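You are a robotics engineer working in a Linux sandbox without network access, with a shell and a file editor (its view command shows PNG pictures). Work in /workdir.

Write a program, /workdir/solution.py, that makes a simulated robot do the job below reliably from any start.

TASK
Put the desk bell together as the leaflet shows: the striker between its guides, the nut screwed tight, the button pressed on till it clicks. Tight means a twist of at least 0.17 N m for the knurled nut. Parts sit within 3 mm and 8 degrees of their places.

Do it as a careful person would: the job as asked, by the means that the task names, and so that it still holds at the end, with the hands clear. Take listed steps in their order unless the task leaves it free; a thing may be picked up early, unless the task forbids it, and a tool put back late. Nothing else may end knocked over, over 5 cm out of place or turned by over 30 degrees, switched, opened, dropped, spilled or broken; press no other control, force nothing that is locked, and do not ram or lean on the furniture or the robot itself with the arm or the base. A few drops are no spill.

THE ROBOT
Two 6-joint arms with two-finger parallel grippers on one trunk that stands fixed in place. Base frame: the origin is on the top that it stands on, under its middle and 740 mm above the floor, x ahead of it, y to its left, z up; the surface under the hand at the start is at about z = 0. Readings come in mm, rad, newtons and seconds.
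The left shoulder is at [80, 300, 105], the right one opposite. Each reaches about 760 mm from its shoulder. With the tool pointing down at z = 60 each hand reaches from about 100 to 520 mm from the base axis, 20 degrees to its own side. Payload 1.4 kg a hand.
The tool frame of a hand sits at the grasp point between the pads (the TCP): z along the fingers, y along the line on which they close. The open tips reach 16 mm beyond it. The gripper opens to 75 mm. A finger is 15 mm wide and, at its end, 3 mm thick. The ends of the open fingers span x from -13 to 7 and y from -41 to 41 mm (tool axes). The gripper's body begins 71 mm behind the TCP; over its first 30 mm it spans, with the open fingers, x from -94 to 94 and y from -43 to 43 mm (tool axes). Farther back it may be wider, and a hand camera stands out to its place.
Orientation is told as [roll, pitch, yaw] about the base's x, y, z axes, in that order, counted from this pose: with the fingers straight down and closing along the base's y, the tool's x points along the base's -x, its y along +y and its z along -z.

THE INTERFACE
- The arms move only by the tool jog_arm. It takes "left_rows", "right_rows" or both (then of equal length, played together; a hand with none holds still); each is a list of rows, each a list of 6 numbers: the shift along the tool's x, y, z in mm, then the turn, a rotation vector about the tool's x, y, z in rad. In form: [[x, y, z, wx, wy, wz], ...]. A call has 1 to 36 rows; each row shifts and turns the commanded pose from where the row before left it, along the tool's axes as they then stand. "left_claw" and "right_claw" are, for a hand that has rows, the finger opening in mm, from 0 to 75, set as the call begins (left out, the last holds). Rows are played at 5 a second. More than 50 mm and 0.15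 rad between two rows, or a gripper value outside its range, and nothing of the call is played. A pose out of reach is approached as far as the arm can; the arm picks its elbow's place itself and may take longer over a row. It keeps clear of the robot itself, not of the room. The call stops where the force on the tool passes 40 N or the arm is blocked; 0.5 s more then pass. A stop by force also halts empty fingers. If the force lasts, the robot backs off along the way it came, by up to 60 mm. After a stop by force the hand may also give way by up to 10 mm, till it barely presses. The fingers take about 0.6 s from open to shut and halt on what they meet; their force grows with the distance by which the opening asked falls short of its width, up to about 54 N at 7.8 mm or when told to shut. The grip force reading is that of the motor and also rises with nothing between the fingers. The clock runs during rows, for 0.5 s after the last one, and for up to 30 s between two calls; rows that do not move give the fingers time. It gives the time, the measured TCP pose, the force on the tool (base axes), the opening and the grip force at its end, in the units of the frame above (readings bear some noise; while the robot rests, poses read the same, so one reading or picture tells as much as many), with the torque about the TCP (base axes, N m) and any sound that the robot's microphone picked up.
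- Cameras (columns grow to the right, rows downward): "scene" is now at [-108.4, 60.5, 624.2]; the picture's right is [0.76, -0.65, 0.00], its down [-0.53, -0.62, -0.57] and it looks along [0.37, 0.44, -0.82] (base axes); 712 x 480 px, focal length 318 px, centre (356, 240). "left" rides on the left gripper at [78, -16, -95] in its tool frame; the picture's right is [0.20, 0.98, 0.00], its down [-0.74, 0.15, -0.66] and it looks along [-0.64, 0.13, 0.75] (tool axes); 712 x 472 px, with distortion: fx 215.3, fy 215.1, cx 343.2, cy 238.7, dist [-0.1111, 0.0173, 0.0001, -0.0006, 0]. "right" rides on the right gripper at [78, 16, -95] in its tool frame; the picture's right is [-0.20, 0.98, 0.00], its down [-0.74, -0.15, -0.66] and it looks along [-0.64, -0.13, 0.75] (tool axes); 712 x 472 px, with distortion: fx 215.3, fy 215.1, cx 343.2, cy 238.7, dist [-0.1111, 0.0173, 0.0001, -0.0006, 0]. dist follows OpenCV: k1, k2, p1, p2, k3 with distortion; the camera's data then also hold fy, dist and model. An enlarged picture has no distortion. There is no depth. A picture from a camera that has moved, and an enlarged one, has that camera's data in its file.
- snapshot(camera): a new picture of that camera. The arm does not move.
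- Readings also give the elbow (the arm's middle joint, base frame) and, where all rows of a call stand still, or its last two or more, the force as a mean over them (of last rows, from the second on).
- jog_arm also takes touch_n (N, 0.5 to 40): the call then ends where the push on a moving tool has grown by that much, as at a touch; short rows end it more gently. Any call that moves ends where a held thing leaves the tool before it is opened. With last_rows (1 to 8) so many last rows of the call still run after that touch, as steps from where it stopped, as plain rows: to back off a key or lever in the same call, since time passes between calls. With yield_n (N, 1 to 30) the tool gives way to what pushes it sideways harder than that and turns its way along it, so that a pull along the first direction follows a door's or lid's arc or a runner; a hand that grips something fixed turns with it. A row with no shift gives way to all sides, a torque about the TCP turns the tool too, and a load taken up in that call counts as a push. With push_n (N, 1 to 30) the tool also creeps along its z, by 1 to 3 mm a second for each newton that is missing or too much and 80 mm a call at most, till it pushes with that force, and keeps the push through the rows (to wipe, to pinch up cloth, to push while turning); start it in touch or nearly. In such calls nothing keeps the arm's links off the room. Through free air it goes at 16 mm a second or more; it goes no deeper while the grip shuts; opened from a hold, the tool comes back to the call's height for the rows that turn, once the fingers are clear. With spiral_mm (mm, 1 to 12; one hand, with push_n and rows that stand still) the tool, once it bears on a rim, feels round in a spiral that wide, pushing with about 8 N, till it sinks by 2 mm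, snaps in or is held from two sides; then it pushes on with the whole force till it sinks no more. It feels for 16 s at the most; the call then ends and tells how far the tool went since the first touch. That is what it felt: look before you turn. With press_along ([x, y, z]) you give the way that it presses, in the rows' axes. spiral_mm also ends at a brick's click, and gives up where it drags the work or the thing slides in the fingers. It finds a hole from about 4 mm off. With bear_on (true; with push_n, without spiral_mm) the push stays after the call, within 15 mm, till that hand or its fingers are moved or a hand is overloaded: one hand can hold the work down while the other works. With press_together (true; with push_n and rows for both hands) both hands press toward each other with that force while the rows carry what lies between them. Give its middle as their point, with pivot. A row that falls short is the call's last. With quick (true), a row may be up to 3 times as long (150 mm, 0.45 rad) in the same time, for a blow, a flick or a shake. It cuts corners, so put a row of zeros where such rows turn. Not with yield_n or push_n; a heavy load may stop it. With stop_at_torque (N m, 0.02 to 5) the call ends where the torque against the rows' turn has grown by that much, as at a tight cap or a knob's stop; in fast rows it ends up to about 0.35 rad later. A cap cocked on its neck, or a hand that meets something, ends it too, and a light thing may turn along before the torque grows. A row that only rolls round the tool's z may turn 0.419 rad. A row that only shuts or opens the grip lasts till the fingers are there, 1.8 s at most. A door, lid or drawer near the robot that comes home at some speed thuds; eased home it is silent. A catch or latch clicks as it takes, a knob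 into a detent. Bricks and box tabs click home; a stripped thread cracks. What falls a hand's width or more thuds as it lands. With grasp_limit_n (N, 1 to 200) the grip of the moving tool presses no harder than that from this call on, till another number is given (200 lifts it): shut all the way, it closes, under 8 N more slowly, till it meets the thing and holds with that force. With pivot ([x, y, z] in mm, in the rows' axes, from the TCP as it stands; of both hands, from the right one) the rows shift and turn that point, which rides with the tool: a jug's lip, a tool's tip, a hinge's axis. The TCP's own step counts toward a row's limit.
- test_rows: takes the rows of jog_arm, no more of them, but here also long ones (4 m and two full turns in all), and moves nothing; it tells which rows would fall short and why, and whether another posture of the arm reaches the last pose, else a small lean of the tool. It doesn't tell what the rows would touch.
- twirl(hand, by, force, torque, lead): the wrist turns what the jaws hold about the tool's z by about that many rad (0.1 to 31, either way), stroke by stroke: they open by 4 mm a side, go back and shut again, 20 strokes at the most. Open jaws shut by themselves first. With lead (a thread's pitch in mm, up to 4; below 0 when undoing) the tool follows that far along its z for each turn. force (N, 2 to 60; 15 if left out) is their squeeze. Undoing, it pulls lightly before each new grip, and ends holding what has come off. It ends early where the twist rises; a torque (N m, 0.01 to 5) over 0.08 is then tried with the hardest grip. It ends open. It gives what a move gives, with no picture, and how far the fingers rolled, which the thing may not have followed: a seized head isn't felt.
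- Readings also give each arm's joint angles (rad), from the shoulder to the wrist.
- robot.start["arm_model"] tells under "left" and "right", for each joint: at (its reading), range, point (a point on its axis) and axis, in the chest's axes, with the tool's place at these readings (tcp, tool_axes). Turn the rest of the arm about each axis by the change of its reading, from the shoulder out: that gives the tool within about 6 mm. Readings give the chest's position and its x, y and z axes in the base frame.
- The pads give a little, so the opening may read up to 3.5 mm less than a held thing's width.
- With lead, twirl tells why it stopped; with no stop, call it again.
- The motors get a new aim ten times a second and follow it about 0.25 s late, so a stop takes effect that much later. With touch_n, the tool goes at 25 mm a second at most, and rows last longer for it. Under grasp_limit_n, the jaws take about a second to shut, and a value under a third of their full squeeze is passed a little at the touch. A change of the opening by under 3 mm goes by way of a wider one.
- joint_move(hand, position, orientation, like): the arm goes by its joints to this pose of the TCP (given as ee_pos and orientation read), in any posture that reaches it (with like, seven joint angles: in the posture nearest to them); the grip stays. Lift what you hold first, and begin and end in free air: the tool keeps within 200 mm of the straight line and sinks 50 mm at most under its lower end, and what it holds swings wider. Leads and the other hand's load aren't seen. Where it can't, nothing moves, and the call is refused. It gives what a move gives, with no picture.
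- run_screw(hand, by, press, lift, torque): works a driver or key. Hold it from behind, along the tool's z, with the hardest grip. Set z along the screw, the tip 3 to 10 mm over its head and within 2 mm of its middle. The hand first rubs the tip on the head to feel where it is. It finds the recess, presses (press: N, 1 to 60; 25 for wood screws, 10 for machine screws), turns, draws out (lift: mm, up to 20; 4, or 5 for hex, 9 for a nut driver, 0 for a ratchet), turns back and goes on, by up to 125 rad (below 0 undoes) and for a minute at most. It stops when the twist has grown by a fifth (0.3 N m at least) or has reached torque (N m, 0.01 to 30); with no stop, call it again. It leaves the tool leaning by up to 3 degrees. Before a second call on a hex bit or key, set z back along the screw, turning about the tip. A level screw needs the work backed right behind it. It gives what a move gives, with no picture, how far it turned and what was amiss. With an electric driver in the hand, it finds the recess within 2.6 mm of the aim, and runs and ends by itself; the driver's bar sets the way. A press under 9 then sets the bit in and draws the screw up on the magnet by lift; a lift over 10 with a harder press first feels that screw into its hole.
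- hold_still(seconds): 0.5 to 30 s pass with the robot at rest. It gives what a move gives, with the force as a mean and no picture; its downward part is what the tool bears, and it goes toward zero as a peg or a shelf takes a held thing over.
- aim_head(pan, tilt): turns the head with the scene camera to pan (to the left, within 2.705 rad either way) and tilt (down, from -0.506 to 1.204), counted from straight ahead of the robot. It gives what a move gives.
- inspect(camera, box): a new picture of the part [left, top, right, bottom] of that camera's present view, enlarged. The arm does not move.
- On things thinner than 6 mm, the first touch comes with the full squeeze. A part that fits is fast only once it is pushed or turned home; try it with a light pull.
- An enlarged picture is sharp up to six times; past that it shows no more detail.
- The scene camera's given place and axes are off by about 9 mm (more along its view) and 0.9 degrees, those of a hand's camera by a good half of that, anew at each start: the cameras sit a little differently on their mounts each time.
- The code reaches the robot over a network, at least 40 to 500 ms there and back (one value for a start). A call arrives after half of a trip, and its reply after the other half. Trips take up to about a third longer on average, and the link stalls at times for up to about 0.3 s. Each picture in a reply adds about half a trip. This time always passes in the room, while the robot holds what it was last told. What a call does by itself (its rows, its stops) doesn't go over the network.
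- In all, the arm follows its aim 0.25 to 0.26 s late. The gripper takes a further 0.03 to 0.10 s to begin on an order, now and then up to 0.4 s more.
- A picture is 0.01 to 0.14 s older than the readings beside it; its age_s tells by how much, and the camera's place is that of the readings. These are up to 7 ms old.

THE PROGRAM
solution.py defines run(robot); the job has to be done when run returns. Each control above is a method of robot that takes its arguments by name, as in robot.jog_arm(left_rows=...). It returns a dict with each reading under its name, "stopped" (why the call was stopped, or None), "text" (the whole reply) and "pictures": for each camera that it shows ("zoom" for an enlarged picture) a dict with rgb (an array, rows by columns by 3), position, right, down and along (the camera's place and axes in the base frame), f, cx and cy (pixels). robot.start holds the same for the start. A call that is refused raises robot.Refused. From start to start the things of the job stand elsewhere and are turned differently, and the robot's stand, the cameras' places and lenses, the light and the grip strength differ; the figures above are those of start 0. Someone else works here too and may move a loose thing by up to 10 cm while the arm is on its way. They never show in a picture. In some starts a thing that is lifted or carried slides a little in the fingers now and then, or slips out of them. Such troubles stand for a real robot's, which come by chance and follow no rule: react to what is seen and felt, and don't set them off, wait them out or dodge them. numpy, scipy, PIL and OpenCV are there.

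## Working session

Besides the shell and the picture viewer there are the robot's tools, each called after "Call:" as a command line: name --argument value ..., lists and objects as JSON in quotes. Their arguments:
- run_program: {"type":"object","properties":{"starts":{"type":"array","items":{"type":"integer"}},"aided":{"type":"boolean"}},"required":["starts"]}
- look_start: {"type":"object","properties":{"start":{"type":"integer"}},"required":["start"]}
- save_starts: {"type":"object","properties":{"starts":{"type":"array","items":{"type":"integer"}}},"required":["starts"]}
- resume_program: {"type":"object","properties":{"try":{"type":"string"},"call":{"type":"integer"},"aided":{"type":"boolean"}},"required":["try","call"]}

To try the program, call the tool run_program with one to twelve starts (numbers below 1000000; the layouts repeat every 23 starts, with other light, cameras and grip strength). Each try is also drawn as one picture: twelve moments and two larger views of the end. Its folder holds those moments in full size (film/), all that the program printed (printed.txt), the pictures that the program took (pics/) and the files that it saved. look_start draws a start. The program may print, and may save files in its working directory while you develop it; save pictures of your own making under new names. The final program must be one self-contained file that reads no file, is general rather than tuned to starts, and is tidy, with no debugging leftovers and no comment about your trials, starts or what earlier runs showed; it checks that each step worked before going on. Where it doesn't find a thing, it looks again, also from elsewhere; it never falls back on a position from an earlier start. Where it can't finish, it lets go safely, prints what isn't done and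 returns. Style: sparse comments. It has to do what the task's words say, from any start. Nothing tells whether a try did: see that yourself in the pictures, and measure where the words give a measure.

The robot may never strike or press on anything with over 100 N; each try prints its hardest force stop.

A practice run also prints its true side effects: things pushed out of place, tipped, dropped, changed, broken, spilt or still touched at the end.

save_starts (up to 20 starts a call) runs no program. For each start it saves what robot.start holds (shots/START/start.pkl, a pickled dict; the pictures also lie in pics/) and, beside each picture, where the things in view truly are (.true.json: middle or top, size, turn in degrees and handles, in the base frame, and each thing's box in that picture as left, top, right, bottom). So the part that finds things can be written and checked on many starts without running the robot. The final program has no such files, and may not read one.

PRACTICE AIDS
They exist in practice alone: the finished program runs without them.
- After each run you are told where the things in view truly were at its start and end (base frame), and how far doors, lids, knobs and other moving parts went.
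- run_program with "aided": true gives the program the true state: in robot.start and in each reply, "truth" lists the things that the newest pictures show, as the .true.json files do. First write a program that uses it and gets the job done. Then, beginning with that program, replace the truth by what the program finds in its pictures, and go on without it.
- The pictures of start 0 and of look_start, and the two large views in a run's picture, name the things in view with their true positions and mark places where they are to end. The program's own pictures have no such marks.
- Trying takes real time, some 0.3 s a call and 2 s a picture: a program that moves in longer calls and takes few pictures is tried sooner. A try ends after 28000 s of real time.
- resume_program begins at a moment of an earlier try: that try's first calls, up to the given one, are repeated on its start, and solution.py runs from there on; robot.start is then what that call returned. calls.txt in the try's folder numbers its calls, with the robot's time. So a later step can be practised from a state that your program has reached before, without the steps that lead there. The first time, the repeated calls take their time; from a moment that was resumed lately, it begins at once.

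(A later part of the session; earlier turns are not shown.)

```bash
cd /workdir && cat src/d_body.py src/c_parts.py src/y_run.py src/t9.py
```

```text
class Body:
    """Where the hand and its camera truly are: a Kalman filter, fed with sightings of the thing at hand.

    State: each joint's offset, sag under weight, play and passing error; the camera's turn about the fingertips;
    the place of the thing."""

    SLOP = np.array([1.0, 1.2, 1.2, 2.0, 2.0, 2.0]) / 1000

    def __init__(self, chain, mount):
        self.chain, self.seat, self.thing, self.last, self.sightings = chain, mount, None, chain.q0, 0
        self.x = np.r_[np.zeros(6), np.array([0, 0.7, 2, 7, 8, 0]) / 1000, 0.42, 0.03, 0.1, 0.08, 0.08, 0.03, np.zeros(12)]
        self.P = np.diag(np.r_[np.array([10, 20, 25, 35, 35, 35, 0, 1, 1, 3, 3, 0]) / 1000, 0.12, np.full(5, 0.05),
                               self.SLOP, np.full(3, 0.005), np.ones(3)] ** 2)
        self.prior = self.P.copy()

    @property
    def play(self):
        return self.x[12:18]

    @property
    def mount(self):
        R = rot(self.x[24:27])
        return pose(R, TIP - R @ TIP) @ self.seat

    def offset(self, q):
        return self.x[:6] + self.x[6:12] * self.chain.weight(q) + self.x[18:24]

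    def links(self, q, aim):
        return q + self.offset(q) - self.play * np.clip(aim - q, -0.05, 0.05)

    def moved(self, q):
        keep = np.ones(30)
        keep[18:24] = np.exp(-abs(q - self.last) / 0.15 - abs(q - self.last).max() / 0.4)
        self.x, self.P, self.last = self.x * keep, self.P * np.outer(keep, keep), q
        self.P[18:24, 18:24] += np.diag((1 - keep[18:24] ** 2) * self.SLOP ** 2)

    def expect(self, thing, p, across, height):
        self.thing, self.x[27:] = thing, p
        self.P[27:], self.P[:, 27:] = 0, 0
        self.P[27:, 27:] = np.diag([across, across, height]) ** 2

    def unsettle(self):
        self.P = self.P + 0.2 * self.prior

    def touched(self, by):
        self.P[27:29, 27:29] += np.eye(2) * by ** 2

    def learn(self, q, aim, point, lift, depth, axis=None):
        """Takes in a point (camera frame) seen lift mm above the thing's foot, and perhaps the upright's direction.
        Returns False, and changes nothing, where that is too unlike what is known."""
        x0, loads = self.x.copy(), np.r_[np.ones(6), self.chain.weight(q), -np.clip(aim - q, -0.05, 0.05), np.ones(6)]
        n = 3 if axis is None else 5
        for _ in range(3):
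            T, axes, points = self.chain.frames(self.links(q, aim))
            C = T @ self.mount
            W, a = apply(C, point), C[:3, :3] @ (UP if axis is None else axis)
            axes = np.r_[axes, T[:3, :3].T]
            J = np.r_[np.cross(axes, W - np.r_[points, [apply(T, TIP)] * 3]).T, np.cross(axes, a).T[:2]]
            H = np.c_[np.tile(J[:, :6], 4) * loads, J[:, 6:], -np.eye(5, 3)][:n]
            sight = np.r_[W - C[:3, 3], 0, 0] * depth
            R = (np.diag([0.12, 0.12, 0.12, 0.005, 0.005]) ** 2 + np.outer(sight, sight))[:n, :n]
            r = np.r_[self.x[27:] + UP * lift - W, -a[:2]][:n] + H @ (self.x - x0)
            S = np.linalg.inv(H @ self.P @ H.T + R)
            K = self.P @ H.T @ S
            self.x = x0 + K @ r
        self.surprise = r @ S @ r  #dev
        if r @ S @ r > 30:
            self.x = x0
            return False
        self.P = self.P - K @ H @ self.P
        self.P, self.sightings = (self.P + self.P.T) / 2, self.sightings + 1
        return True


class Arm:
    """Moves the left arm by true joint angles, leading each joint by its friction."""

    STIFF = np.array([65, 65, 70, 10, 10, 10]) * 1000

    def __init__(self, robot):
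        self.robot, self.chain = robot, Chain(robot.start)
        self.lens = robot.start['pictures']['left']
        self.body = Body(self.chain, inv(read_pose(robot.start)) @ camera_pose(self.lens))
        self.q, self.clicked = self.chain.q0, False
        self.take(robot.start)
        self.aim, self.adrift = self.q.copy(), False
        self.extra, self.stick = np.zeros((2, 3, 6))

    def take(self, reply):
        self.reply, self.width = reply, reply['left_grip_width']
        self.q = np.array(reply['left_joint angles'])[[0, 1, 3, 4, 5, 6]]
        self.body.moved(self.q)
        return self.listen(reply)

    def listen(self, reply):
        self.clicked |= bool(re.search('snap|click', reply.get('heard') or ''))
        return reply

    @property
    def links(self):
        return self.body.links(self.q, self.aim)

    @property
    def tool(self):
        return self.chain.fk(self.links)

    @property
    def camera(self):
        return self.tool @ self.body.mount

    def slack(self, links):
        if links is None:
            return -1.0
        q = links - self.body.x[:6]
        return min((q - self.chain.lo).min(), (self.chain.hi - q).min()) - 0.045

    def friction(self, q, way):
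        load = abs(self.chain.weight(q))
        band = (np.array([9, 10, 8, 18.5, 19, 16]) + np.array([0, 2, 2, 9, 7, 0]) * load) / 1000
        return np.array([2, -3, -3, 0, 1, 1]) / 1000 + way * band + self.extra[way.astype(int), range(6)]

    def aims(self, path):
        """The motors' aims for a path of true angles; a joint that has nowhere to go is left slack."""
        held, way, out = self.links, np.zeros(6), []
        for links in path:
            d = links - held
            go = (abs(d) > 0.002) | (d * way > 0)
            way, held = np.sign(d) * go, np.where(go, links, held)
            out.append(held - self.body.offset(held) + (1 + self.body.play) * self.friction(held, way))
        return out, way

    def rows(self, aims):
        rows, last, T = [], self.aim, self.chain.fk(self.aim)
        for aim in aims:
            D = inv(T) @ self.chain.fk(aim)
            n = int(max(np.linalg.norm(D[:3, 3]) / 46, np.linalg.norm(rotvec(D[:3, :3])) / 0.14)) + 1
            for q in np.linspace(last, aim, n + 1)[1:]:
                D, T = inv(T), self.chain.fk(q)
                D = D @ T
                rows.append((q, np.r_[D[:3, 3], rotvec(D[:3, :3])].tolist()))
            last = aim
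        return rows

    def play(self, aims, retreat=False, **options):
        rows = self.rows(aims)
        for i in range(0, len(rows), 36):
            start = self.aim
            reply = self.take(self.robot.jog_arm(left_rows=[row for _, row in rows[i:i + 36]], **options))
            self.aim = rows[i:i + 36][-1][0]
            if reply['stopped'] or 'out of reach' in reply['text']:
                self.aim = self.q
                self.rest()
                return False
            if 'leant on' in reply['text'] and not retreat:
                self.play([q for q, _ in rows[i:i + 36][::-1]] + [start], True)
                self.rest()
                raise Again('the arm touched something')
        return True

    def rest(self):
        """Commands the pose that the arm has. Rows are relative, and the robot shifts the command where they fall short."""
        q, T = self.q, self.chain.fk(self.q)
        try:
            self.take(self.robot.joint_move(hand='left', position=T[:3, 3].tolist(), like=np.insert(q, 2, 0).tolist(),
                                            orientation=Rot.from_matrix(T[:3, :3] @ DOWN).as_euler('xyz').tolist()))
            self.aim, self.adrift = q, False
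        except self.robot.Refused:
            self.adrift = True

    def allows(self, path):
        """Whether the robot would take the hand along a path near its own body."""
        lead_in = [drawn_in(q) for q in np.linspace(self.links, path[0], 5)]
        poses = [self.chain.fk(q) for q in [self.aim, *lead_in, *self.aims(path)[0]]]
        rows = [np.r_[D[:3, 3], rotvec(D[:3, :3])].tolist() for D in (inv(A) @ B for A, B in zip(poses, poses[1:]))]
        try:
            short = self.listen(self.robot.test_rows(left_rows=rows)).get('left hand would fall short', '')
        except self.robot.Refused:
            return False
        return all(int(row) <= len(lead_in) for row in re.findall(r'\d+', short.split('(')[0]))

    def follow(self, path, free=True, **options):
        aims, way = self.aims(path)
        before = self.q
        done = self.play(aims, **options)
        if done and free:
            miss = self.aim - self.q - self.friction(self.q, way)
            told = ((self.q - before) * way > 0.012) & (abs(miss) < 0.015)
            self.extra[way.astype(int), range(6)] += 0.25 * miss * told
            self.rest()
        return done

    def bearing(self, path, point, forces):
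        """The aims for a path, from its first pose on, along which the tool presses down at a point."""
        aims = []
        for a, b, force in zip(path, path[1:], np.broadcast_to(forces, len(path) - 1)):
            lead = self.friction(b, np.sign(b - a) * (abs(b - a) > 0.0007))
            aims.append(b - self.body.offset(b) + lead - force * self.chain.jacobian(b, point)[2] / self.STIFF)
        return aims

    def relax(self):
        if self.play([self.aim + (self.q - self.aim) * s for s in (0.4, 0.8, 1)]):
            self.rest()

    def steps(self, A, B, speed):
        far = max(np.linalg.norm(B[:3, 3] - A[:3, 3]), 330 * np.linalg.norm(rotvec(A[:3, :3].T @ B[:3, :3])))
        n = max(3, int(np.ceil(5 * far / speed)))
        return 0.5 - 0.5 * np.cos(PI * np.arange(1, n + 1) / n)

    def straight(self, T, speed=50, start=None):
        A = self.tool if start is None else start
        turn = rotvec(A[:3, :3].T @ T[:3, :3])
        return [self.chain.solve(pose(A[:3, :3] @ rot(turn * s), A[:3, 3] + (T[:3, 3] - A[:3, 3]) * s))
                for s in self.steps(A, T, speed)]

    def swing(self, a, b, speed=150):
        return [a + (b - a) * s for s in self.steps(self.chain.fk(a), self.chain.fk(b), speed)]

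    def line(self, T, speed=50, **options):
        return self.follow(self.straight(T, speed), **options)

    def grip(self, opening, rows=3, **options):
        self.play([self.aim] * rows, left_claw=float(np.clip(opening, 0, 75)), **options)
        return self.width

    def sink(self, point, depth):
        """Lowers a point of the tool by the shoulder alone, which keeps the other joints from jerking."""
        links = self.links
        turn = -depth / self.chain.jacobian(links, apply(self.tool, point))[2, 1]
        return self.follow([links + np.eye(6)[1] * turn * s for s in (0.3, 0.7, 1)], free=False)

    def aside(self, point, target):
        """How far a point of the tool would pass from the target if it sank to it."""
        X = apply(self.tool, point)
        way = self.chain.jacobian(self.links, (X + target) / 2)[:3, 1]
        return (target - X - way * (target - X)[2] / way[2])[:2]

    def nudge(self, step):
        """Tugs joints a little way against their friction, then leaves all of them slack."""
        before, way = self.q, np.sign(step).astype(int)
        tug = before + step + self.friction(before, way) + self.stick[way, range(6)]
        self.play([tug] * 3 + [before + step + self.friction(before, 0 * way)])
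        short = np.clip(before + step - self.q, -0.005, 0.005)
        self.stick[way, range(6)] = np.clip(self.stick[way, range(6)] + 0.5 * short * abs(way), -0.015, 0.015)

    def centre(self, point, target, within, R=None):
        """Brings a point of the tool over the target with the wrist; given R, it turns the tool to that heading too."""
        start = self.q
        for _ in range(10):
            miss = np.r_[self.aside(point, target), 0 if R is None else rotvec(R @ self.tool[:3, :3].T)[2]]
            if np.linalg.norm(miss[:2]) < within and abs(miss[2]) < 0.02:
                return True
            J = self.chain.jacobian(self.links, apply(self.tool, point))
            J[:2] -= np.outer(J[:2, 1] / J[2, 1], J[2])
            step, n = np.zeros(6), 2 + (abs(miss[2]) >= 0.02)
            step[3:3 + n] = np.clip(np.linalg.lstsq(J[[0, 1, 5][:n], 3:3 + n], miss[:n], rcond=None)[0], -0.06, 0.06)
            if self.slack(self.links + step) < -0.03 or (abs(self.q - start)[:5] > [0.03, 0.03, 0.03, 0.07, 0.07]).any():
                break
            self.nudge(step * (abs(step) > within / 400))
        self.rest()
        return False

    def picture(self, points, camera='left', lens=None):
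        """An enlarged picture that holds these points (camera frame)."""
        lens = lens or self.lens
        size, pixels = np.array(lens['rgb'].shape[1::-1]), through(lens, points)
        lo, hi = np.clip(pixels.min(0), 0, size), np.clip(pixels.max(0), 0, size)
        half = size / 2 * np.clip(((hi - lo) / size).max(), 1 / 6, 1)
        mid = np.clip((lo + hi) / 2, half, size - half)
        box = [int(round(x)) for x in np.r_[mid - half, mid + half]]
        return View(self.listen(self.robot.inspect(camera=camera, box=box))['pictures']['zoom'])


def drawn_in(links):
    return np.r_[links[0], -0.65, 2.08, 1.4, PI / 2, links[5]]


def through(lens, points):
    """Pixels of points (camera frame) in a camera's whole picture."""
    x = points[:, :2] / np.maximum(points[:, 2:], 0.3 * np.linalg.norm(points, axis=1, keepdims=True))
    rr, (k1, k2) = np.minimum((x * x).sum(1, keepdims=True), 3), lens.get('dist', (0, 0))[:2]
    return [lens['cx'], lens['cy']] + lens['f'] * x * (1 + k1 * rr + k2 * rr * rr)


# Shapes in mm, each standing on z = 0 with its axis along z.

def tube(radius, height, bore, lift=0.0):
    return Lathe([(bore + 0.85, 0, 0), (radius, 0, 0), (radius, height, 1), (bore + 0.85, height, 1),
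                  (bore, height - 0.85, 1), (bore, 0.85, 0)], UP * lift)


def fingers(width, margin=0.4):
    def holds(X):
        x, y, up = X[..., 0], abs(X[..., 1]) - width / 2, 15.7 - X[..., 2]
        return np.min([up, y - 0.1, np.maximum(2.7 + 0.178 * up, 0.415 * up - 3.8) - y, 6.7 - x, 0.8 * x + 4.4 + 0.62 * up], 0) > -margin

    corners = [(-29.4, 0.1, -15), (-5.5, 0.1, 15.6), (6.1, 0.1, 15.74), (6.7, 2.76, 15.8), (6.7, 7.72, -12), (6.7, 18.53, -38)]
    return [Wire([[(x, s * (width / 2 + y), z) for x, y, z in corners] for s in (-1, 1)], holds, step=0.7)]


class Part:
    """tips: height of the fingertips when it is gripped; entry: height of the place that first meets the bell;
    seat: its height on the bell; rest: its height where it waits; reach: its extent, where it isn't round."""

    def __init__(self, name, solids, radius, height, tips=0.0, squeeze=20, entry=0.0, seat=0.0, rest=0.0, reach=None):
        self.name, self.solids, self.radius, self.height = name, solids, radius, height
        self.tips, self.squeeze, self.entry, self.seat, self.rest = tips, squeeze, entry, seat, rest
        self.round, self.reach = reach is None, reach or radius
        self.middle, self.showing = UP * height * 0.7, solids
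        self.whole, self.pose, self.handles = self, np.eye(4), ()

    @property
    def toppled(self):
        """Whether it has to be stood up on the table first; the plunger can't stand there."""
        return self.pose[2, 2] < 0.5 and self.whole is not PLUNGER


class Fallen(Part):
    """A part as it may lie after a fall: turned about y, z and y (degrees), with the place to grip it along y at that level.
    handles: places to grip it along x instead, as (x, y, width, tips)."""

    def __init__(self, part, turn, grasp, level, radius, height, tips, reach=None, handles=()):
        R = Rot.from_euler('yzy', turn, degrees=True).as_matrix()
        T = pose(R, UP * level - R @ grasp)
        super().__init__(part.name, [Posed(s, T) for s in part.solids], radius, height, tips, part.squeeze, reach=reach)
        self.whole, self.pose, self.middle, self.handles = part, T, UP * level, handles


POST_TOP = 55.0
HAMMER = np.array([17.75, 0, 0])
TIP = np.array([0, 0, 15.8])

GUIDES = Wire([rectangle(12.9, 23.1, s * 6.36, s * 8.93, 18.2) for s in (-1, 1)])
FOOT = Part('foot', [Lathe([(0, 0, 0), (42, 0, 0), (42, 6.2, 1), (36, 11.2, 0), (26, 12.5, 0), (0, 12.5, 0)], step=1.2),
                     Lathe([(0, 12.5, 0), (4.9, 12.5, 0), (4.9, 42.4, 1), (4.9, 53.6, 0), (3.9, 55, 1), (3.35, 55, 1),
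                            (2.44, 53.8, 1), (2.44, 20, 0), (0, 20, 0)])], 42, POST_TOP)
STRIKER = Part('striker', [tube(8.95, 4, 5.3), Lathe([(0, 0, 0), (5.5, 0, 0), (5.5, 13.2, 0), (4, 15.1, 1), (0, 15.1, 0)], HAMMER)],
               8.95, 15, tips=0.0, seat=13, reach=24)
SPACER = Part('spacer', [tube(8.44, 22, 5.32)], 8.44, 22, tips=13.5, seat=17)
WASHER = Part('washer', [Lathe([(5.37, 0, 0), (10.96, 0, 0), (10.96, 4.05, 1), (5.37, 4.05, 1)])], 11, 4, tips=-2.0, squeeze=12, seat=39, rest=14)
GONG = Part('gong', [Lathe([(27.5, 0, 0), (29, 0, 0), (29, 7, 0), (28.9, 9, 0), (28.6, 11, 0), (28, 13, 0), (27.2, 15, 0), (26.1, 17, 0),
                           (24.7, 19, 0), (23.45, 20.5, 0), (22, 22, 0), (20.3, 23.35, 0), (18.3, 24.6, 0), (15.5, 25.9, 0),
                           (12.5, 26.8, 0), (9, 27.45, 0), (5.35, 27.8, 1), (5.35, 26.5, 0)], step=0.9)],
            29, 28, tips=0.1, entry=26.3, seat=17)
NUT = Part('nut', [tube(12.43, 9.6, 5.13)], 12.5, 10, tips=1.5, seat=45)
STEM = [(1.95, 40, 0), (4.5, 40, 0), (4.5, 49.1, 1), (2, 49.1, 0), (2, 54.2, 0), (1.15, 55, 1), (0, 55, 0)]
PLUNGER = Part('plunger', [Lathe([(0, 0, 0), (1.1, 0, 0), (1.95, 1, 0)] + STEM, step=0.4)], 4.5, 55, tips=42, seat=20, rest=8)
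BUTTON = Part('button', [Lathe([(3.05, 0, 1), (8, 0, 1), (8, 9.65, 1), (5, 11.3, 0), (0, 12, 0), (0, 9, 0), (2.25, 9, 0), (2.25, 0.8, 1)])],
              8, 12, tips=2.0, squeeze=40, seat=69)
ORDER = [STRIKER, SPACER, WASHER, GONG, NUT, PLUNGER, BUTTON]
STRIKER.middle = np.array([6.0, 0, 4])
PLUNGER.showing = [Lathe([(0, 19, 0), (1.95, 19, 0)] + STEM, step=0.4)]
SOCKET = Lathe([(0, 0, 0), (6.5, 0, 0), (6.5, 18, 1), (3.2, 18, 1), (3.2, 10, 0), (0, 10, 0)])
PEGS = {WASHER: Part('peg', [], 7, 26), PLUNGER: Part('socket', [], 7, 26)}
FALLS = {STRIKER: [*(Fallen(STRIKER, (0, s * 78.8, 90), (7.15, 0, 3), 7.55, 16, 18, 1.5, 20, [(4.5, s * 10.4, 15.1, 2), (-1, -s * 7, 4, 6)])
                     for s in (-1, 1)),
                   Fallen(STRIKER, (26, 90, 180), (7.15, 0, 6.6), 4.7, 17.3, 18, 0, 20, [(0, -8, 17.9, 1), (0, 9.5, 11, 4)])],
         SPACER: [Fallen(SPACER, (0, 0, 90), 11 * UP, 8.44, 8.44, 17, 3, 14, [(0, 0, 22, 3)])],
         WASHER: [Fallen(WASHER, (0, 0, 0), 2 * UP, 2, 11, 4, 0), Fallen(WASHER, (0, 0, 90), 2 * UP, 11, 11, 22, 7, 12, [(0, 0, 4, 10)])],
         NUT: [Fallen(NUT, (0, 0, 90), 4.8 * UP, 12.43, 12.5, 25, 8, 14, [(0, 0, 9.6, 10)])],
         PLUNGER: [Fallen(PLUNGER, (0, 0, 86.3), 44.5 * UP, 4.8, 4.5, 9, 0, 45)],
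         BUTTON: [Fallen(BUTTON, (0, 0, 90), 5 * UP, 8, 8, 16, 3.5, 11, [(1, 0, 12, 4)]), Fallen(BUTTON, (0, 0, 180), 5 * UP, 7, 8, 12, 3)]}
UPTURNED_NUT = Fallen(NUT, (0, 0, 180), 4.8 * UP, 4.8, 12.5, 10, 1.5)


def has_colour(part, light, warm, red, ground):
    part = part.whole
    if part in (WASHER, PLUNGER):
        return red > 0.4 if part is WASHER else ground > 0.4 and red < 0.3
    if part in (STRIKER, NUT):
        return warm > 0.4 and red < 0.4 and ground < 0.45
    low, high = {FOOT: (-3, -0.4), BUTTON: (-3, -0.85), GONG: (-0.75, 0.3), SPACER: (-0.7, 0.3)}[part]
    return low < light < high and abs(warm) < 0.2 and ground < 0.45


def leaflet():
    turn = np.arange(13) * PI / 6
    runs = [rectangle(-210, 210, 0, 306, 0)] + [[(-201, s, 0), (201, s, 0)] for s in (96.5, 185.5, 273.5)]
    runs += [[(x, s, 0), (x, 273.5, 0)] for x, s in ((-100.5, 96.5), (0, 8.5), (100.5, 96.5))]
    runs += [np.c_[100 + 35 * np.cos(turn), 46.5 + 35 * np.sin(turn), 0 * turn]]
    runs = [apply(pose(rot([PI / 3, 0, 0]), LEAFLET_EDGE), run) for run in runs]
    return Wire([runs[0], runs[-1]], step=16), Wire(runs[1:-1], step=8)


LEAFLET_EDGE = np.array([0, -96.5, 0])
LEAFLET = leaflet()


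def run(robot):
    job = Job(robot)
    try:
        job.work()
    except Exception as why:
        print(f'Stopped: {why}. Still to do: {", ".join(job.undone())}.')
    else:
        print('The bell is together: nut tight, button clicked home.')
    job.leave()
def run(robot):
    job = restore(robot, CP) if 'CP' in globals() else Job(Counting(robot))
    try:
        job.work()
        print('DONE')
    except (Failed, robot.Refused) as why:
        print('FAILED', why)
    except Exception:
        print('Error', traceback.format_exc())
    job.leave()
```

```bash
cd /workdir && cat src/e_plan.py src/g_scout.py; cat tmp/x6.py; cat tmp/ed.py; cat mkfinal.py
```

```text
PAD = np.array([(6.4, 15.8), (-5.5, 15.6), (-29.4, -15), (6.7, -15)])
HULL = np.array([(x, y, z) for x in (-94, -60, -25, 10) for y in (-45, 0, 45) for z in (-71, -101, -140)]
                + [(x, y, z) for x in (45, 72, 98) for y in (-38, 6) for z in (-74, -120)], float)
FINGER_BALLS = ((0, 0, 6, 12), (2, 10, -37, 13), (-34, 4, -24, 15), (-2, 17, -66, 16), (-59, -6, -72, 42))
CAMERA_BALLS = ((81, -21, -72, 10), (87, -17, -104, 19))
MAST = np.array([(0, 0, 0), (-165.0, 0, 600)])
TILTS = (0, 0.12, 0.25, 0.38, 0.5, 0.62, 0.72, -0.15, -0.3, -0.42, -0.55, -0.7)


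def in_hand(tilt, tips):
    """The pose, in the tool's frame, of an upright thing with the lowest fingertip that high on it.
    Its x points to the camera's side, to which the hand leans by tilt."""
    up, out = np.array([-np.sin(tilt), 0, -np.cos(tilt)]), np.array([np.cos(tilt), 0, -np.sin(tilt)])
    h, o = PAD @ up[::2], PAD @ out[::2]
    h, low = h - h.min() - 3, h.min()
    cuts = [o[i] + (o[i - 1] - o[i]) * h[i] / (h[i] - h[i - 1]) for i in range(4) if h[i] * h[i - 1] < 0]
    return pose(np.c_[out, np.cross(up, out), up], out * np.mean(cuts) + up * (low - tips))


class Grip:
    """A way to hold a part: its pose in the tool's frame, its width there, and whether it can go on the bell so."""

    def __init__(self, part, tilt, turn=0.0, handle=None, roll=0.0):
        x, y, self.width, tips = handle or (0, 0, 2 * part.radius, part.tips)
        self.part, self.tilt, self.opening, self.thin = part, tilt, min(75, self.width + 16), tips == 0
        tips = max(tips, abs(roll) * self.opening / 2 - part.rest)
        self.point = np.array([x, y, tips + 3])
        self.pose = in_hand(tilt, tips) @ turned(upright(yaw=turn) @ upright([-x, -y, 0]), [roll, 0, 0], UP * (tips + 3))
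        self.level = Grip(part, tilt, turn, handle) if roll else self
        self.cost = 3 * abs(tilt) + 0.5 * abs(np.sin(turn)) + 0.3 * bool(handle) + 15 * abs(roll)
        self.fits = not handle or -18 * np.cos(turn) - 36 * max(tilt, 0) > 13.2

    def restated(self):
        """The same hold, told for the upright part."""
        grip = copy.copy(self)
        if self.part is not self.part.whole:
            grip.part, grip.pose, grip.point = self.part.whole, self.pose @ self.part.pose, apply(inv(self.part.pose), self.point)
            grip.level = grip
        return grip

    def pads(self):
        return np.array([(x, s * self.width / 2, z) for x, z in PAD for s in (-1, 1)])

    def height(self, T, level=0.0):
        """How far the tool can sink from T before the fingers meet the table or the part meets that level."""
        rim = outline(self.part.solids, apply(inv(self.pose), [0, 1e3, 0]))[0]
        return min(apply(T, self.pads())[:, 2].min(), apply(T @ self.pose, rim)[:, 2].min() - level)


def grips(part):
    """All ways to hold a part, the best first."""
    ways = list(itertools.product(TILTS, (0, -0.2, 0.2) if part in (STRIKER, SPACER, NUT, BUTTON) else (0,)))
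    if part is STRIKER:
        found = [Grip(part, t, a) for t in TILTS for a in (0, -0.2, 0.2, -0.4, 0.4) if t < 0.4 or abs(a) < 0.3]
        found += [Grip(part, t, PI) for t in TILTS if t > -0.2]
        found += [Grip(part, t, PI + a, (HAMMER[0], 0, 11, 7.2), roll) for t, roll in ways for a in np.arange(-10, 10) * 0.31]
    else:
        found = [Grip(part, t, a, roll=roll) for t, roll in ways for a in ((0,) if part.round else (0, PI))]
        found += [Grip(part, t, a, handle) for t in TILTS for a in (-PI / 2, PI / 2) for handle in part.handles]
    return sorted(found, key=lambda grip: grip.cost)


def to_segment(P, a, b):
    s = np.clip((P - a) @ (b - a) / ((b - a) @ (b - a)), 0, 1)
    return np.linalg.norm(P - a - np.outer(s, b - a), axis=1)


def backed(T, W, rise):
    """A tool pose drawn back from a thing at W: along the fingers from the table, straight up from a peg or the bell."""
    return shifted(T, rise * (T[:3, 2] / T[2, 2] if W[2, 3] < 4 else UP))


class Room:
    """What stands where, and the ways for the hand between it."""

    def __init__(self, arm):
        self.arm, self.chain = arm, arm.chain
        self.places, self.built, self.strays, self.leaflet, self.tried = {}, {}, set(), None, []

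    def to_leaflet(self, P):
        if self.leaflet is None:
            return np.full(len(P), 1e3)
        x, y, z = apply(inv(self.leaflet), P).T
        return np.max([abs(x) - 210, z * 0.5 - y * 0.866 - 84, y - 97, z - 265], 0)

    def clearance(self, links, opening):
        """About how far, in mm, the hand is from where the robot would hold it off its own body."""
        T, _, joints = self.chain.frames(links - self.arm.body.x[:6])
        balls = np.r_[[(x, s * (opening / 2 + y), z, r) for s in (-1, 1) for x, y, z, r in FINGER_BALLS], CAMERA_BALLS]
        P, base = apply(T, balls[:, :3]), np.r_[self.chain.base, 44]
        gaps = [to_segment(P, base - [0, 71, 0], base + [0, 71, 0]) - 39, np.linalg.norm(P - joints[1], axis=1) - 44,
                to_segment(P, joints[1], joints[2]) - 27, to_segment(P, *MAST) - 65]
        return (gaps - balls[:, 3]).min()

    def gap(self, links, opening, skip=(), load=()):
        """The least room, in mm, round the hand and what it carries."""
        T, _, joints = self.chain.frames(links)
        tips = [(x, s * (opening / 2 + y), z) for s in (-1, 1) for x, y, z in
                ((6, 2, 16), (-6, 2, 16), (7, 6, -5), (-22, 6, -5), (7, 14, -30), (-20, 14, -30), (-42, 8, -30), (7, 18, -52), (-58, 10, -52))]
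        hull = apply(T, HULL)
        P = np.r_[hull, apply(T, [*tips, *load])]
        base = np.r_[self.chain.base, 0]
        gaps = [hull[:, 2] - 8, self.to_leaflet(P) - 15, self.to_leaflet(joints[2:]) - 60,
                to_segment(np.r_[P, joints[3:]], *MAST) - 55, np.linalg.norm(joints[3:, :2], axis=1) - 78,
                to_segment(P, base, base + 100 * UP) - 34, to_segment(P, joints[1], joints[2]) - 22,
                (abs(P - base) - [36, 100, 6]).max(1)]
        bell = [(42, 6), (39, 13), (24, 19), (8, POST_TOP)] + [(part.reach, part.height + z) for part, z in self.built.items()]
        margin = 1 if any(part.whole in self.strays for part in skip) else 5
        for part, W in self.places.items():
            if part not in skip:
                d = np.linalg.norm(P[:, :2] - W[:2, 3], axis=1)
                for radius, top in bell if part is FOOT else [(part.reach, part.height)]:
                    gaps.append(np.maximum(d - radius, P[:, 2] - W[2, 3] - top) - margin)
        return min(g.min() for g in gaps)

    def stances(self, W, grip, rise, turning, side=0.0):
        """Tool poses for a grip on a thing at W from which it can rise that far, as (cost, pose, clearance), the best first."""
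        found, back, n = [], inv(grip.pose), 16 if self.chain.polar(W[:3, 3])[0] > 170 else 48
        for a in np.arange(-n, n) * PI / n if turning else [0]:
            T = W @ upright(yaw=a) @ back
            links = self.chain.rough(T)
            if self.arm.slack(links) > 0:
                high = self.chain.rough(backed(T, W, rise))
                slack = min(self.arm.slack(links), self.arm.slack(high))
                clearance = slack > 0 and min(self.clearance(q, grip.opening) for q in (links, high))
                if slack > 0 and clearance > -3:
                    cost = 0.4 * abs(abs(links[5]) - side) + 8 * max(0.12 - slack, 0) + 1.5 * max(0.75 - links[2], 0)
                    cost += 2 * sum(abs(T - B)[:3, :3].max() < 0.3 and abs(T - B).max() < 25 for B in self.tried)
                    found.append((cost + 0.25 * max(16 - clearance, 0) + 0.4 * max(4 - clearance, 0), T, clearance))
        return sorted(found, key=lambda c: c[0])

    def stance(self, W, grip, rise, turning, side=0.0, skip=()):
        best = None
        for cost, T, clearance in self.stances(W, grip, rise, turning, side):
            if best and cost > best[0]:
                break
            path = [self.chain.rough(backed(T, W, z * rise)) for z in (1, 0.5, 0, 0.5, 1)]
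            gap = min(self.gap(q, grip.opening, skip) for q in path[:3:2])
            cost += 0.05 * max(20 - gap, 0)
            if gap > 0 and (not best or cost < best[0]) and (clearance > 12 or self.arm.allows(path)):
                best = cost, T
        return best

    def free(self, links, skip=(), load=()):
        return self.gap(links, self.arm.width, skip, load) > 12 and self.clearance(links, self.arm.width) > 15

    def raised(self, T, rise, out=0):
        """True joint angles for the pose lifted and taken up to out mm toward the middle of the arm's reach, leaning as the arm needs."""
        away, tip = self.chain.outward(T[:3, 3]), apply(T, TIP)
        shift = rise * UP + away * np.clip(290 - self.chain.polar(tip)[0], -out, out)
        for lean in np.arange(0, 1.0, 0.08):
            links = self.chain.rough(shifted(turned(T, np.cross(away, UP) * lean, tip), shift))
            if self.arm.slack(links) > -0.02:
                return links

    def way(self, B, load):
        """A path from here to the tool pose B: up, across and down. A load stays low where there is room for that."""
        def room(path):
            return np.min([(self.gap(q, arm.width, load=load), self.clearance(q, arm.width)) for q in path], 0)

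        arm, best = self.arm, (14, None)
        A, a, b = arm.tool, arm.links, self.chain.solve(B)
        low = np.array([apply(T, [TIP, *load])[:, 2].min() for T in (A, B)])
        wanted = np.minimum(room([a, b]) - 1, [6, 14])
        ramps = [(0, 35, 0), (0, 55, 0)] * bool(len(load))
        for inward, height, out in [*ramps, *itertools.product((0, 1), (80, 110, 150, 200), (0, 40, 80, 130))]:
            rises = np.maximum([height, max(height, 77)] - low, 0)
            high = [self.raised(T, rise, out) if rise > 3 or out else q for T, rise, q in zip((A, B), rises, (a, b))]
            if any(q is None for q in high):
                continue
            if inward:
                high = [high[0], drawn_in(high[0]), drawn_in(high[1]), high[1]]
            across = np.concatenate([np.linspace(p, q, 2 + int(abs(q - p).max() / 0.07)) for p, q in zip(high, high[1:])])
            dip = min(apply(self.chain.fk(q), [TIP, *load])[:, 2].min() for q in across)
            legs = [p + (q - p) * s for p, q in ((a, high[0]), (b, high[-1])) for s in (0.33, 0.67)]
            needed = wanted if height >= 80 else [12, wanted[1]]
            short = max(*(needed - room(across)), *(wanted - room(legs) - [6, 0]), min(height - 4, 72) - dip)
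            if short < best[0]:
                best = short, [a, *high, b]
            if short <= 0:
                break
        if not best[1]:
            raise Again('no clear way for the arm')
        return [q for p, r in zip(best[1], best[1][1:]) if abs(r - p).max() > 0.003 for q in arm.swing(p, r)] or [b]


def grounded(C, T, point, height):
    """The upright pose of a thing seen at T from the camera at C, put where its point is that high."""
    eye, W = C[:3, 3], upright(yaw=yaw_of(C @ T))
    ray = apply(C @ T, point) - eye
    return shifted(W, eye + ray * (height - eye[2]) / ray[2] - apply(W, point))


def bright_rod(light, allowed):
    """Score and pose of the best bright streak with a collar in a plan view of the table, at a pixel to the mm."""
    def mean(image, length, width, x, y=0):
        return np.roll(cv2.blur(image, (length, width)), (-y, -x), (0, 1))

    n, best = len(light) // 2, (0, None)
    for a in np.arange(60) * PI / 60:
        L, where = (cv2.warpAffine(m, cv2.getRotationMatrix2D((n, n), np.degrees(a), 1), m.shape) for m in (light, allowed))
        ridge = np.maximum(cv2.morphologyEx(L, cv2.MORPH_TOPHAT, np.ones((5, 1))) - 0.01, 0)
        ridge = cv2.dilate(ridge / (ridge + 0.06), np.ones((2, 1)))
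        across, along = (g / (g + 0.04) for d in (0, 1) for g in [abs(cv2.Sobel(L, -1, d, 1 - d, scale=1 / 8))])
        sides, ends = cv2.dilate(across, np.ones((3, 1))), cv2.dilate(along, np.ones((1, 3)))
        for s in (1, -1):
            S = np.minimum(mean(ridge, 17, 1, -34 * s), mean(ridge, 17, 1, -16 * s))
            S -= np.maximum(mean(ridge, 11, 1, -55 * s) / 2, mean(ridge, 11, 1, 21 * s) / 4)
            S += sum(0.2 * (mean(sides, 7, 1, 0, 5 * k) + mean(ends, 1, 9, 5 * k)) - 0.35 * mean(across, 31, 3, -25 * s, 8 * k) for k in (1, -1))
            S *= where * np.roll(where, 40 * s, 1)
            y, x = np.unravel_index(S.argmax(), S.shape)
            if S[y, x] > best[0]:
                best = S[y, x], upright(yaw=a) @ upright([x - n, y - n, 0], PI * (s < 0))
    return best


class Scout(Eye):
    """Finds things on the table: with the head's camera first, then with the hand's."""

    def station(self, azimuth, radius, yaw=0.0):
        """A tool pose high over the table, leaning outward."""
        out = np.array([np.cos(azimuth), np.sin(azimuth), 0])
        return pose(rot(0.3 * np.cross(out, UP)) @ rot(UP * (azimuth + yaw)) @ DOWN, np.r_[self.chain.base, 200] + radius * out)

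    def head_picture(self):
        self.arm.take(self.robot.aim_head(pan=0.55, tilt=0.95))
        return self.robot.snapshot(camera='scene')['pictures']['scene']

    def find_leaflet(self, picture):
        view, C = View(picture), camera_pose(picture)
        spots = np.array([(x, y, 0.0) for x in range(0, 900, 18) for y in range(-550, 900, 18) if 280 < np.hypot(x, y) < 950])
        poses, found = np.tile(np.eye(4), (len(spots), 1, 1)), []
        poses[:, :3, 3] = spots
        for turn in np.arange(-3.1, 0, 0.05):
            poses[:, :3, :3] = Rot.from_rotvec(np.outer(np.arctan2(spots[:, 1], spots[:, 0]) + turn, UP)).as_matrix()
            seen = inv(C) @ poses
            scores = view.score(LEAFLET[0].P, LEAFLET[0].D, seen, 3)
            found += [(scores[i], seen[i]) for i in np.argsort(-scores)[:2]]
        T, share = view.find(LEAFLET, [T for _, T in sorted(found, key=lambda c: -c[0])[:16]], 0, lean=0.015, spin=0.05)
        self.note('leaflet', view, [(LEAFLET, T)], share, grounded(C, T, LEAFLET_EDGE, 0)[:2, 3])
        if share > 0.45:
            self.room.leaflet = shifted(grounded(C, T, LEAFLET_EDGE, 0), self.bias)

    def hidden(self, eye, P, margin=0):
        rays = np.linspace(eye, P, 60)
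        return self.room.to_leaflet(rays.reshape(-1, 3)).reshape(rays.shape[:-1]).min(0) < margin

    def tiles(self, camera, lens, C, step, zoom, far):
        """Enlarged pictures of the table within the arm's reach, each with the points of a grid that it is taken for."""
        grid = np.array([(x, y, 0.0) for x in range(-130, 650, step) for y in range(-420, 460, step) if np.hypot(x, y) < 660])
        grid[:, :2] += self.chain.base
        X, size = apply(inv(C), grid), np.array(lens['rgb'].shape[1::-1])
        u, distance = through(lens, X), np.linalg.norm(X, axis=1)
        half = step / 2 + max(15, min(part.radius for part in self.missing()),
                              *(part.reach for part in self.missing() if part.whole in self.strays))
        box = np.array([(x, y, z) for x in (-half, half) for y in (-half, half) for z in (0, 55)])
        keep = (distance < far) & (X[:, 2] > 0.5 * distance) & ((u > 0) & (u < size)).all(1)
        keep &= [not self.hidden(C[:3, 3], p + box[::2]).all() for p in grid]
        grid, tile = grid[keep], (u[keep] * zoom / size).astype(int) @ [1, 100]
        for points in (grid[tile == k] for k in np.unique(tile)):
            yield self.arm.picture(apply(inv(C), (points[:, None] + box).reshape(-1, 3)), camera, lens), points

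    def spot(self, part, view, C, points, span, least=0.55):
        """Places near these points where the picture shows the part's outline and colour, as (share, part, pose)."""
        if part in FALLS[PLUNGER]:
            yield from self.spot_rod(part, view, C, points, span)
            return
        solids = self.stack() if part is FOOT else [SOCKET] + part.showing if part is PLUNGER else part.solids
        back, level = inv(C), part.rest + part.middle[2]
        stray, lying = part.whole in self.strays, not part.round and part is not STRIKER
        yaws = np.arange(0, 2 * PI, 5 / part.reach) if lying else [0]
        guesses = [back @ upright(p + UP * part.rest, yaw) for p in points for yaw in yaws]
        for T in view.seek(solids[:1] if part is STRIKER else solids, guesses, span, best=5, k=2, least=0.08):
            T = back @ grounded(C, T, part.middle, level)
            if part is STRIKER:
                T = by_hammer(view, T)
            elif lying:
                T = view.seek(solids, [T @ upright(yaw=a * yaws[1] / 3) for a in range(-3, 4)], 4, best=1, k=2)[0]
            T, share = view.refine(solids, T, lean=0.02, spin=1e-3 if part.round else 0.1, reaches=(4, 3, 2, 2))
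            W, u = grounded(C, T, part.middle, level), view.draw(solids, T)[1]
            whole = len(u) > 0.9 * len(outline(solids, inv(T)[:3, 3])[0])
            size = np.linalg.norm((W - C)[:3, 3]) / np.linalg.norm(T[:3, 3])
            if stray and share > least and whole: self.note('match', view, [(solids, T)], NAME[id(part)], share, W[:3, 3], whole, size, np.array(view.colours(u)))
            if share > least and whole and abs(size - 0.98) < 0.08 + 0.04 * stray and not self.hidden(C[:3, 3], W[:3, 3]):
                share -= 0 if has_colour(part, *view.colours(u)) else 0.13 if stray else 1
                if share > least and not self.blank(W):
                    # On its head the button fits the upright outline too; only its bore tells them apart.
                    yield share + 0.08 * (part is FALLS[BUTTON][1]), part, W

    def spot_rod(self, part, view, C, points, span):
        """The same for the lying plunger, whose outline is lost in its shine."""
        middle = (np.min(points, 0) + np.max(points, 0)) / 2
        n = int(np.linalg.norm(points - middle, axis=1).max() + span) + 65
        P = np.dstack([*np.meshgrid(*[np.arange(-n, n + 1)] * 2), np.full((2 * n + 1, 2 * n + 1), 3)]) + middle
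        u, coarse = np.float32(view.pixel(apply(inv(C), P))), P[::4, ::4]
        rays = np.linspace(C[:3, 3], coarse, 40).reshape(-1, 3)
        slit = to_segment(rays, *apply(self.arm.tool, [(6, 0, 10), (6, 0, -60)])).reshape(40, *coarse.shape[:2]).min(0) < 8
        free = ~slit & ~self.hidden(C[:3, 3], coarse, 8) & (np.linalg.norm(coarse[:, :, None] - points, axis=3).min(2) < span + 45)
        free &= np.minimum(np.linalg.norm(coarse, axis=2), np.linalg.norm(coarse[..., :2] - self.chain.base, axis=2)) > 70
        allowed = cv2.resize(np.uint8(free), P.shape[:2]) & ((u > 0) & (u < view.size - 1)).all(2)
        light = cv2.GaussianBlur(view.img[..., 0], (0, 0), 0.3 * view.f / np.linalg.norm(middle - C[:3, 3]))
        score, W = bright_rod(np.log(cv2.remap(light, u, None, cv2.INTER_LINEAR, borderMode=cv2.BORDER_REPLICATE) + 0.5), allowed)
        if score > 0.65:
            guesses = [inv(C) @ shifted(W, middle) @ upright(yaw=a) for a in (-0.04, 0, 0.04)]
            T, share = view.find(part.solids, guesses, 2.5, k=2, lean=0.02, spin=0.1, reaches=(4, 3, 2, 2))
            self.note('rod', view, [(part.solids, T)], score, share, (C @ T)[:3, 3], np.degrees(yaw_of(C @ T)))
            W = grounded(C, T, part.middle, part.middle[2])
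            if score + share > 1.28 and not self.blank(W):
                yield (score + share) / 2, part, W

    def blank(self, W):
        """Whether close looks have twice shown nothing at this place."""
        return sum(np.linalg.norm(W[:2, 3] - p[:2]) < 20 for p in self.blanks) > 1

    def scan(self, camera, lens, C, step, zoom, far, bias):
        """Enters the missing parts that this camera sees."""
        found = []
        for view, points in self.tiles(camera, lens, C, step, zoom, far) if self.missing() else ():
            found += [match for part in self.missing() for match in self.spot(part, view, C, points, 0.7 * step)]
        for share, part, W in sorted(found, key=lambda c: -c[0]):
            W = shifted(W, bias)
            if not self.found(part.whole) and all(np.linalg.norm((W - V)[:2, 3]) > self.berth(part, other) for other, V in self.places.items()):
                self.places[part] = W
                self.unsure.add(part)
                self.note('found', None, None, camera, NAME[id(part)], share, W[:3, 3], np.degrees(yaw_of(W)))

    def berth(self, part, other):
        """How near to another thing's axis a part can be."""
        if part.whole not in self.strays:
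            return other.radius + part.radius
        return 3 + (other.radius if other is not FOOT else GONG.radius if GONG in self.built else 9)

    def found(self, part):
        return next((form for form in self.places if form.whole is part), None)

    def missing(self):
        """The parts without a place, in each way that they may stand or lie."""
        forms = []
        for part in [FOOT] + ORDER:
            if not self.found(part) and part not in self.built and not (self.held and self.held.whole is part):
                forms += [part] * (PEGS.get(part) not in self.places) + FALLS.get(part, []) * (part in self.strays)
        return forms

    def search_with_head(self):
        if self.room.leaflet is None:
            self.find_leaflet(self.head_picture())
        for azimuth, radius in ((-self.arm.links[0], 230), (1.75, 230), (1.75, 340)):
            self.travel(self.station(azimuth, radius))
        picture = self.head_picture()
        self.find_leaflet(picture)
        self.scan('scene', picture, camera_pose(picture), 70, 7, 1200, self.bias)

    def search_with_hand(self, wanted):
        for azimuth, yaw in ((-0.2, 1.57), (0.6, 1.57), (-1.2, 1.57), (1.2, -1.57), (0.0, -1.57), (-0.7, 0.0), (0.4, 0.0)):
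            if all(map(self.found, wanted)):
                break
            T = self.station(azimuth, 200, yaw)
            self.spread(5)
            if self.room.free(self.chain.solve(T), load=self.load()):
                self.travel(T)
                self.scan('left', self.arm.lens, self.arm.camera, 40, 4, 420, np.zeros(3))

    def search_round(self, part, p):
        for yaw, lean in ((0, 0.1), (1.3, 0.1), (-1.3, 0.1), (0, -0.3), (0, 0.5)):
            self.spread(5)
            T = self.vantage(p, part, 125, yaw, lean)
            if T is not None:
                self.travel(T)
                self.scan('left', self.arm.lens, self.arm.camera, 40, 4, 330, np.zeros(3))
            if self.found(part):
                break

    def locate(self, part):
        """The part as it stands or lies. It is looked for where it last was, then everywhere, then as a fallen one."""
        if not self.found(part) and part in self.traces:
            self.search_round(part, self.traces[part])
        if not self.found(part):
            self.search_with_head()
            self.search_with_hand([part])
        if not self.found(part) and part in FALLS and part not in self.strays:
            self.strays.add(part)
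            return self.locate(part)
        if not self.found(part):
            raise Failed(f'the {part.name} is not to be found')
        return self.found(part)
from rep import *
import os, multiprocessing as mp
def one(run):
    out=[]
    L=pickle.load(open(f'runs/{run}/fits.pkl','rb')); Z=zooms(run)
    log=open(f'runs/{run}/log.txt').read()
    sh={int(m.group(1)):float(m.group(2)) for m in re.finditer(r'\[(\d+)\] held \w+ (?:wide )?([\d.]+)',log)}
    for e in L:
        if e['tag'].startswith('held') and e['held'] in [p.name for p in ORDER] and e['n']<len(Z):
            j=mock(e); j.done=list(j.built); v=load_view(Z[e['n']]); wide='wide' in e['tag']
            T,s=j.fit_in_hand(v,wide)
            D=inv(e['T'])@T; p=j.grip.point
            out.append((run,e['id'],e['held'],wide,sh[e['id']],s,apply(D,p)-p,np.degrees(rotvec(D[:3,:3]))))
    return out
if __name__=='__main__':
    runs=[r for r in sorted(os.listdir('runs')) if r[:3] in sys.argv[1].split(',')]
    with mp.Pool(2) as P: R=sum(P.map(one,runs,1),[])
    pickle.dump(R,open('tmp/x6.pkl','wb'))
    for p in ORDER:
        A=np.array([(r[4],r[5]) for r in R if r[2]==p.name]); print(p.name,len(A),A.mean(0),np.percentile(A,2,axis=0))
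    for r in R:
        if np.linalg.norm(r[6])>(2 if r[2]=='button' else 1.2) or np.linalg.norm(r[7])>1.5 or r[5]<0.45 or r[3]: print(*r[:4],'%.2f %.2f'%r[4:6],*r[6:])
def sub(f,a,b,n=1):
    f='/workdir/src/'+f
    s=open(f).read(); assert s.count(a)>=1,(f,a); open(f,'w').write(s.replace(a,b,n))
import ast, glob, re, sys
src = ''.join(open(f).read() for f in sorted(glob.glob('/workdir/src/[a-h]_*.py')) + ['/workdir/src/y_run.py'])
lines, drop = src.split('\n'), set()
def is_note(n):
    return isinstance(n, ast.Expr) and isinstance(n.value, ast.Call) and isinstance(n.value.func, ast.Attribute) and n.value.func.attr in ('note', 'mark')
for n in ast.walk(ast.parse(src)):
    if is_note(n):
        drop |= set(range(n.lineno - 1, n.end_lineno))
out = '\n'.join(l for i, l in enumerate(lines) if i not in drop and not l.endswith('#dev'))
ast.parse(out)
assert not re.search(r'NAME\[|\.note\(|\.mark\(|#dev', out)
open(sys.argv[1] if len(sys.argv) > 1 else '/workdir/solution.py', 'w').write(out)
print(len(out.split('\n')), 'lines; longest', max(map(len, out.split('\n'))))
```

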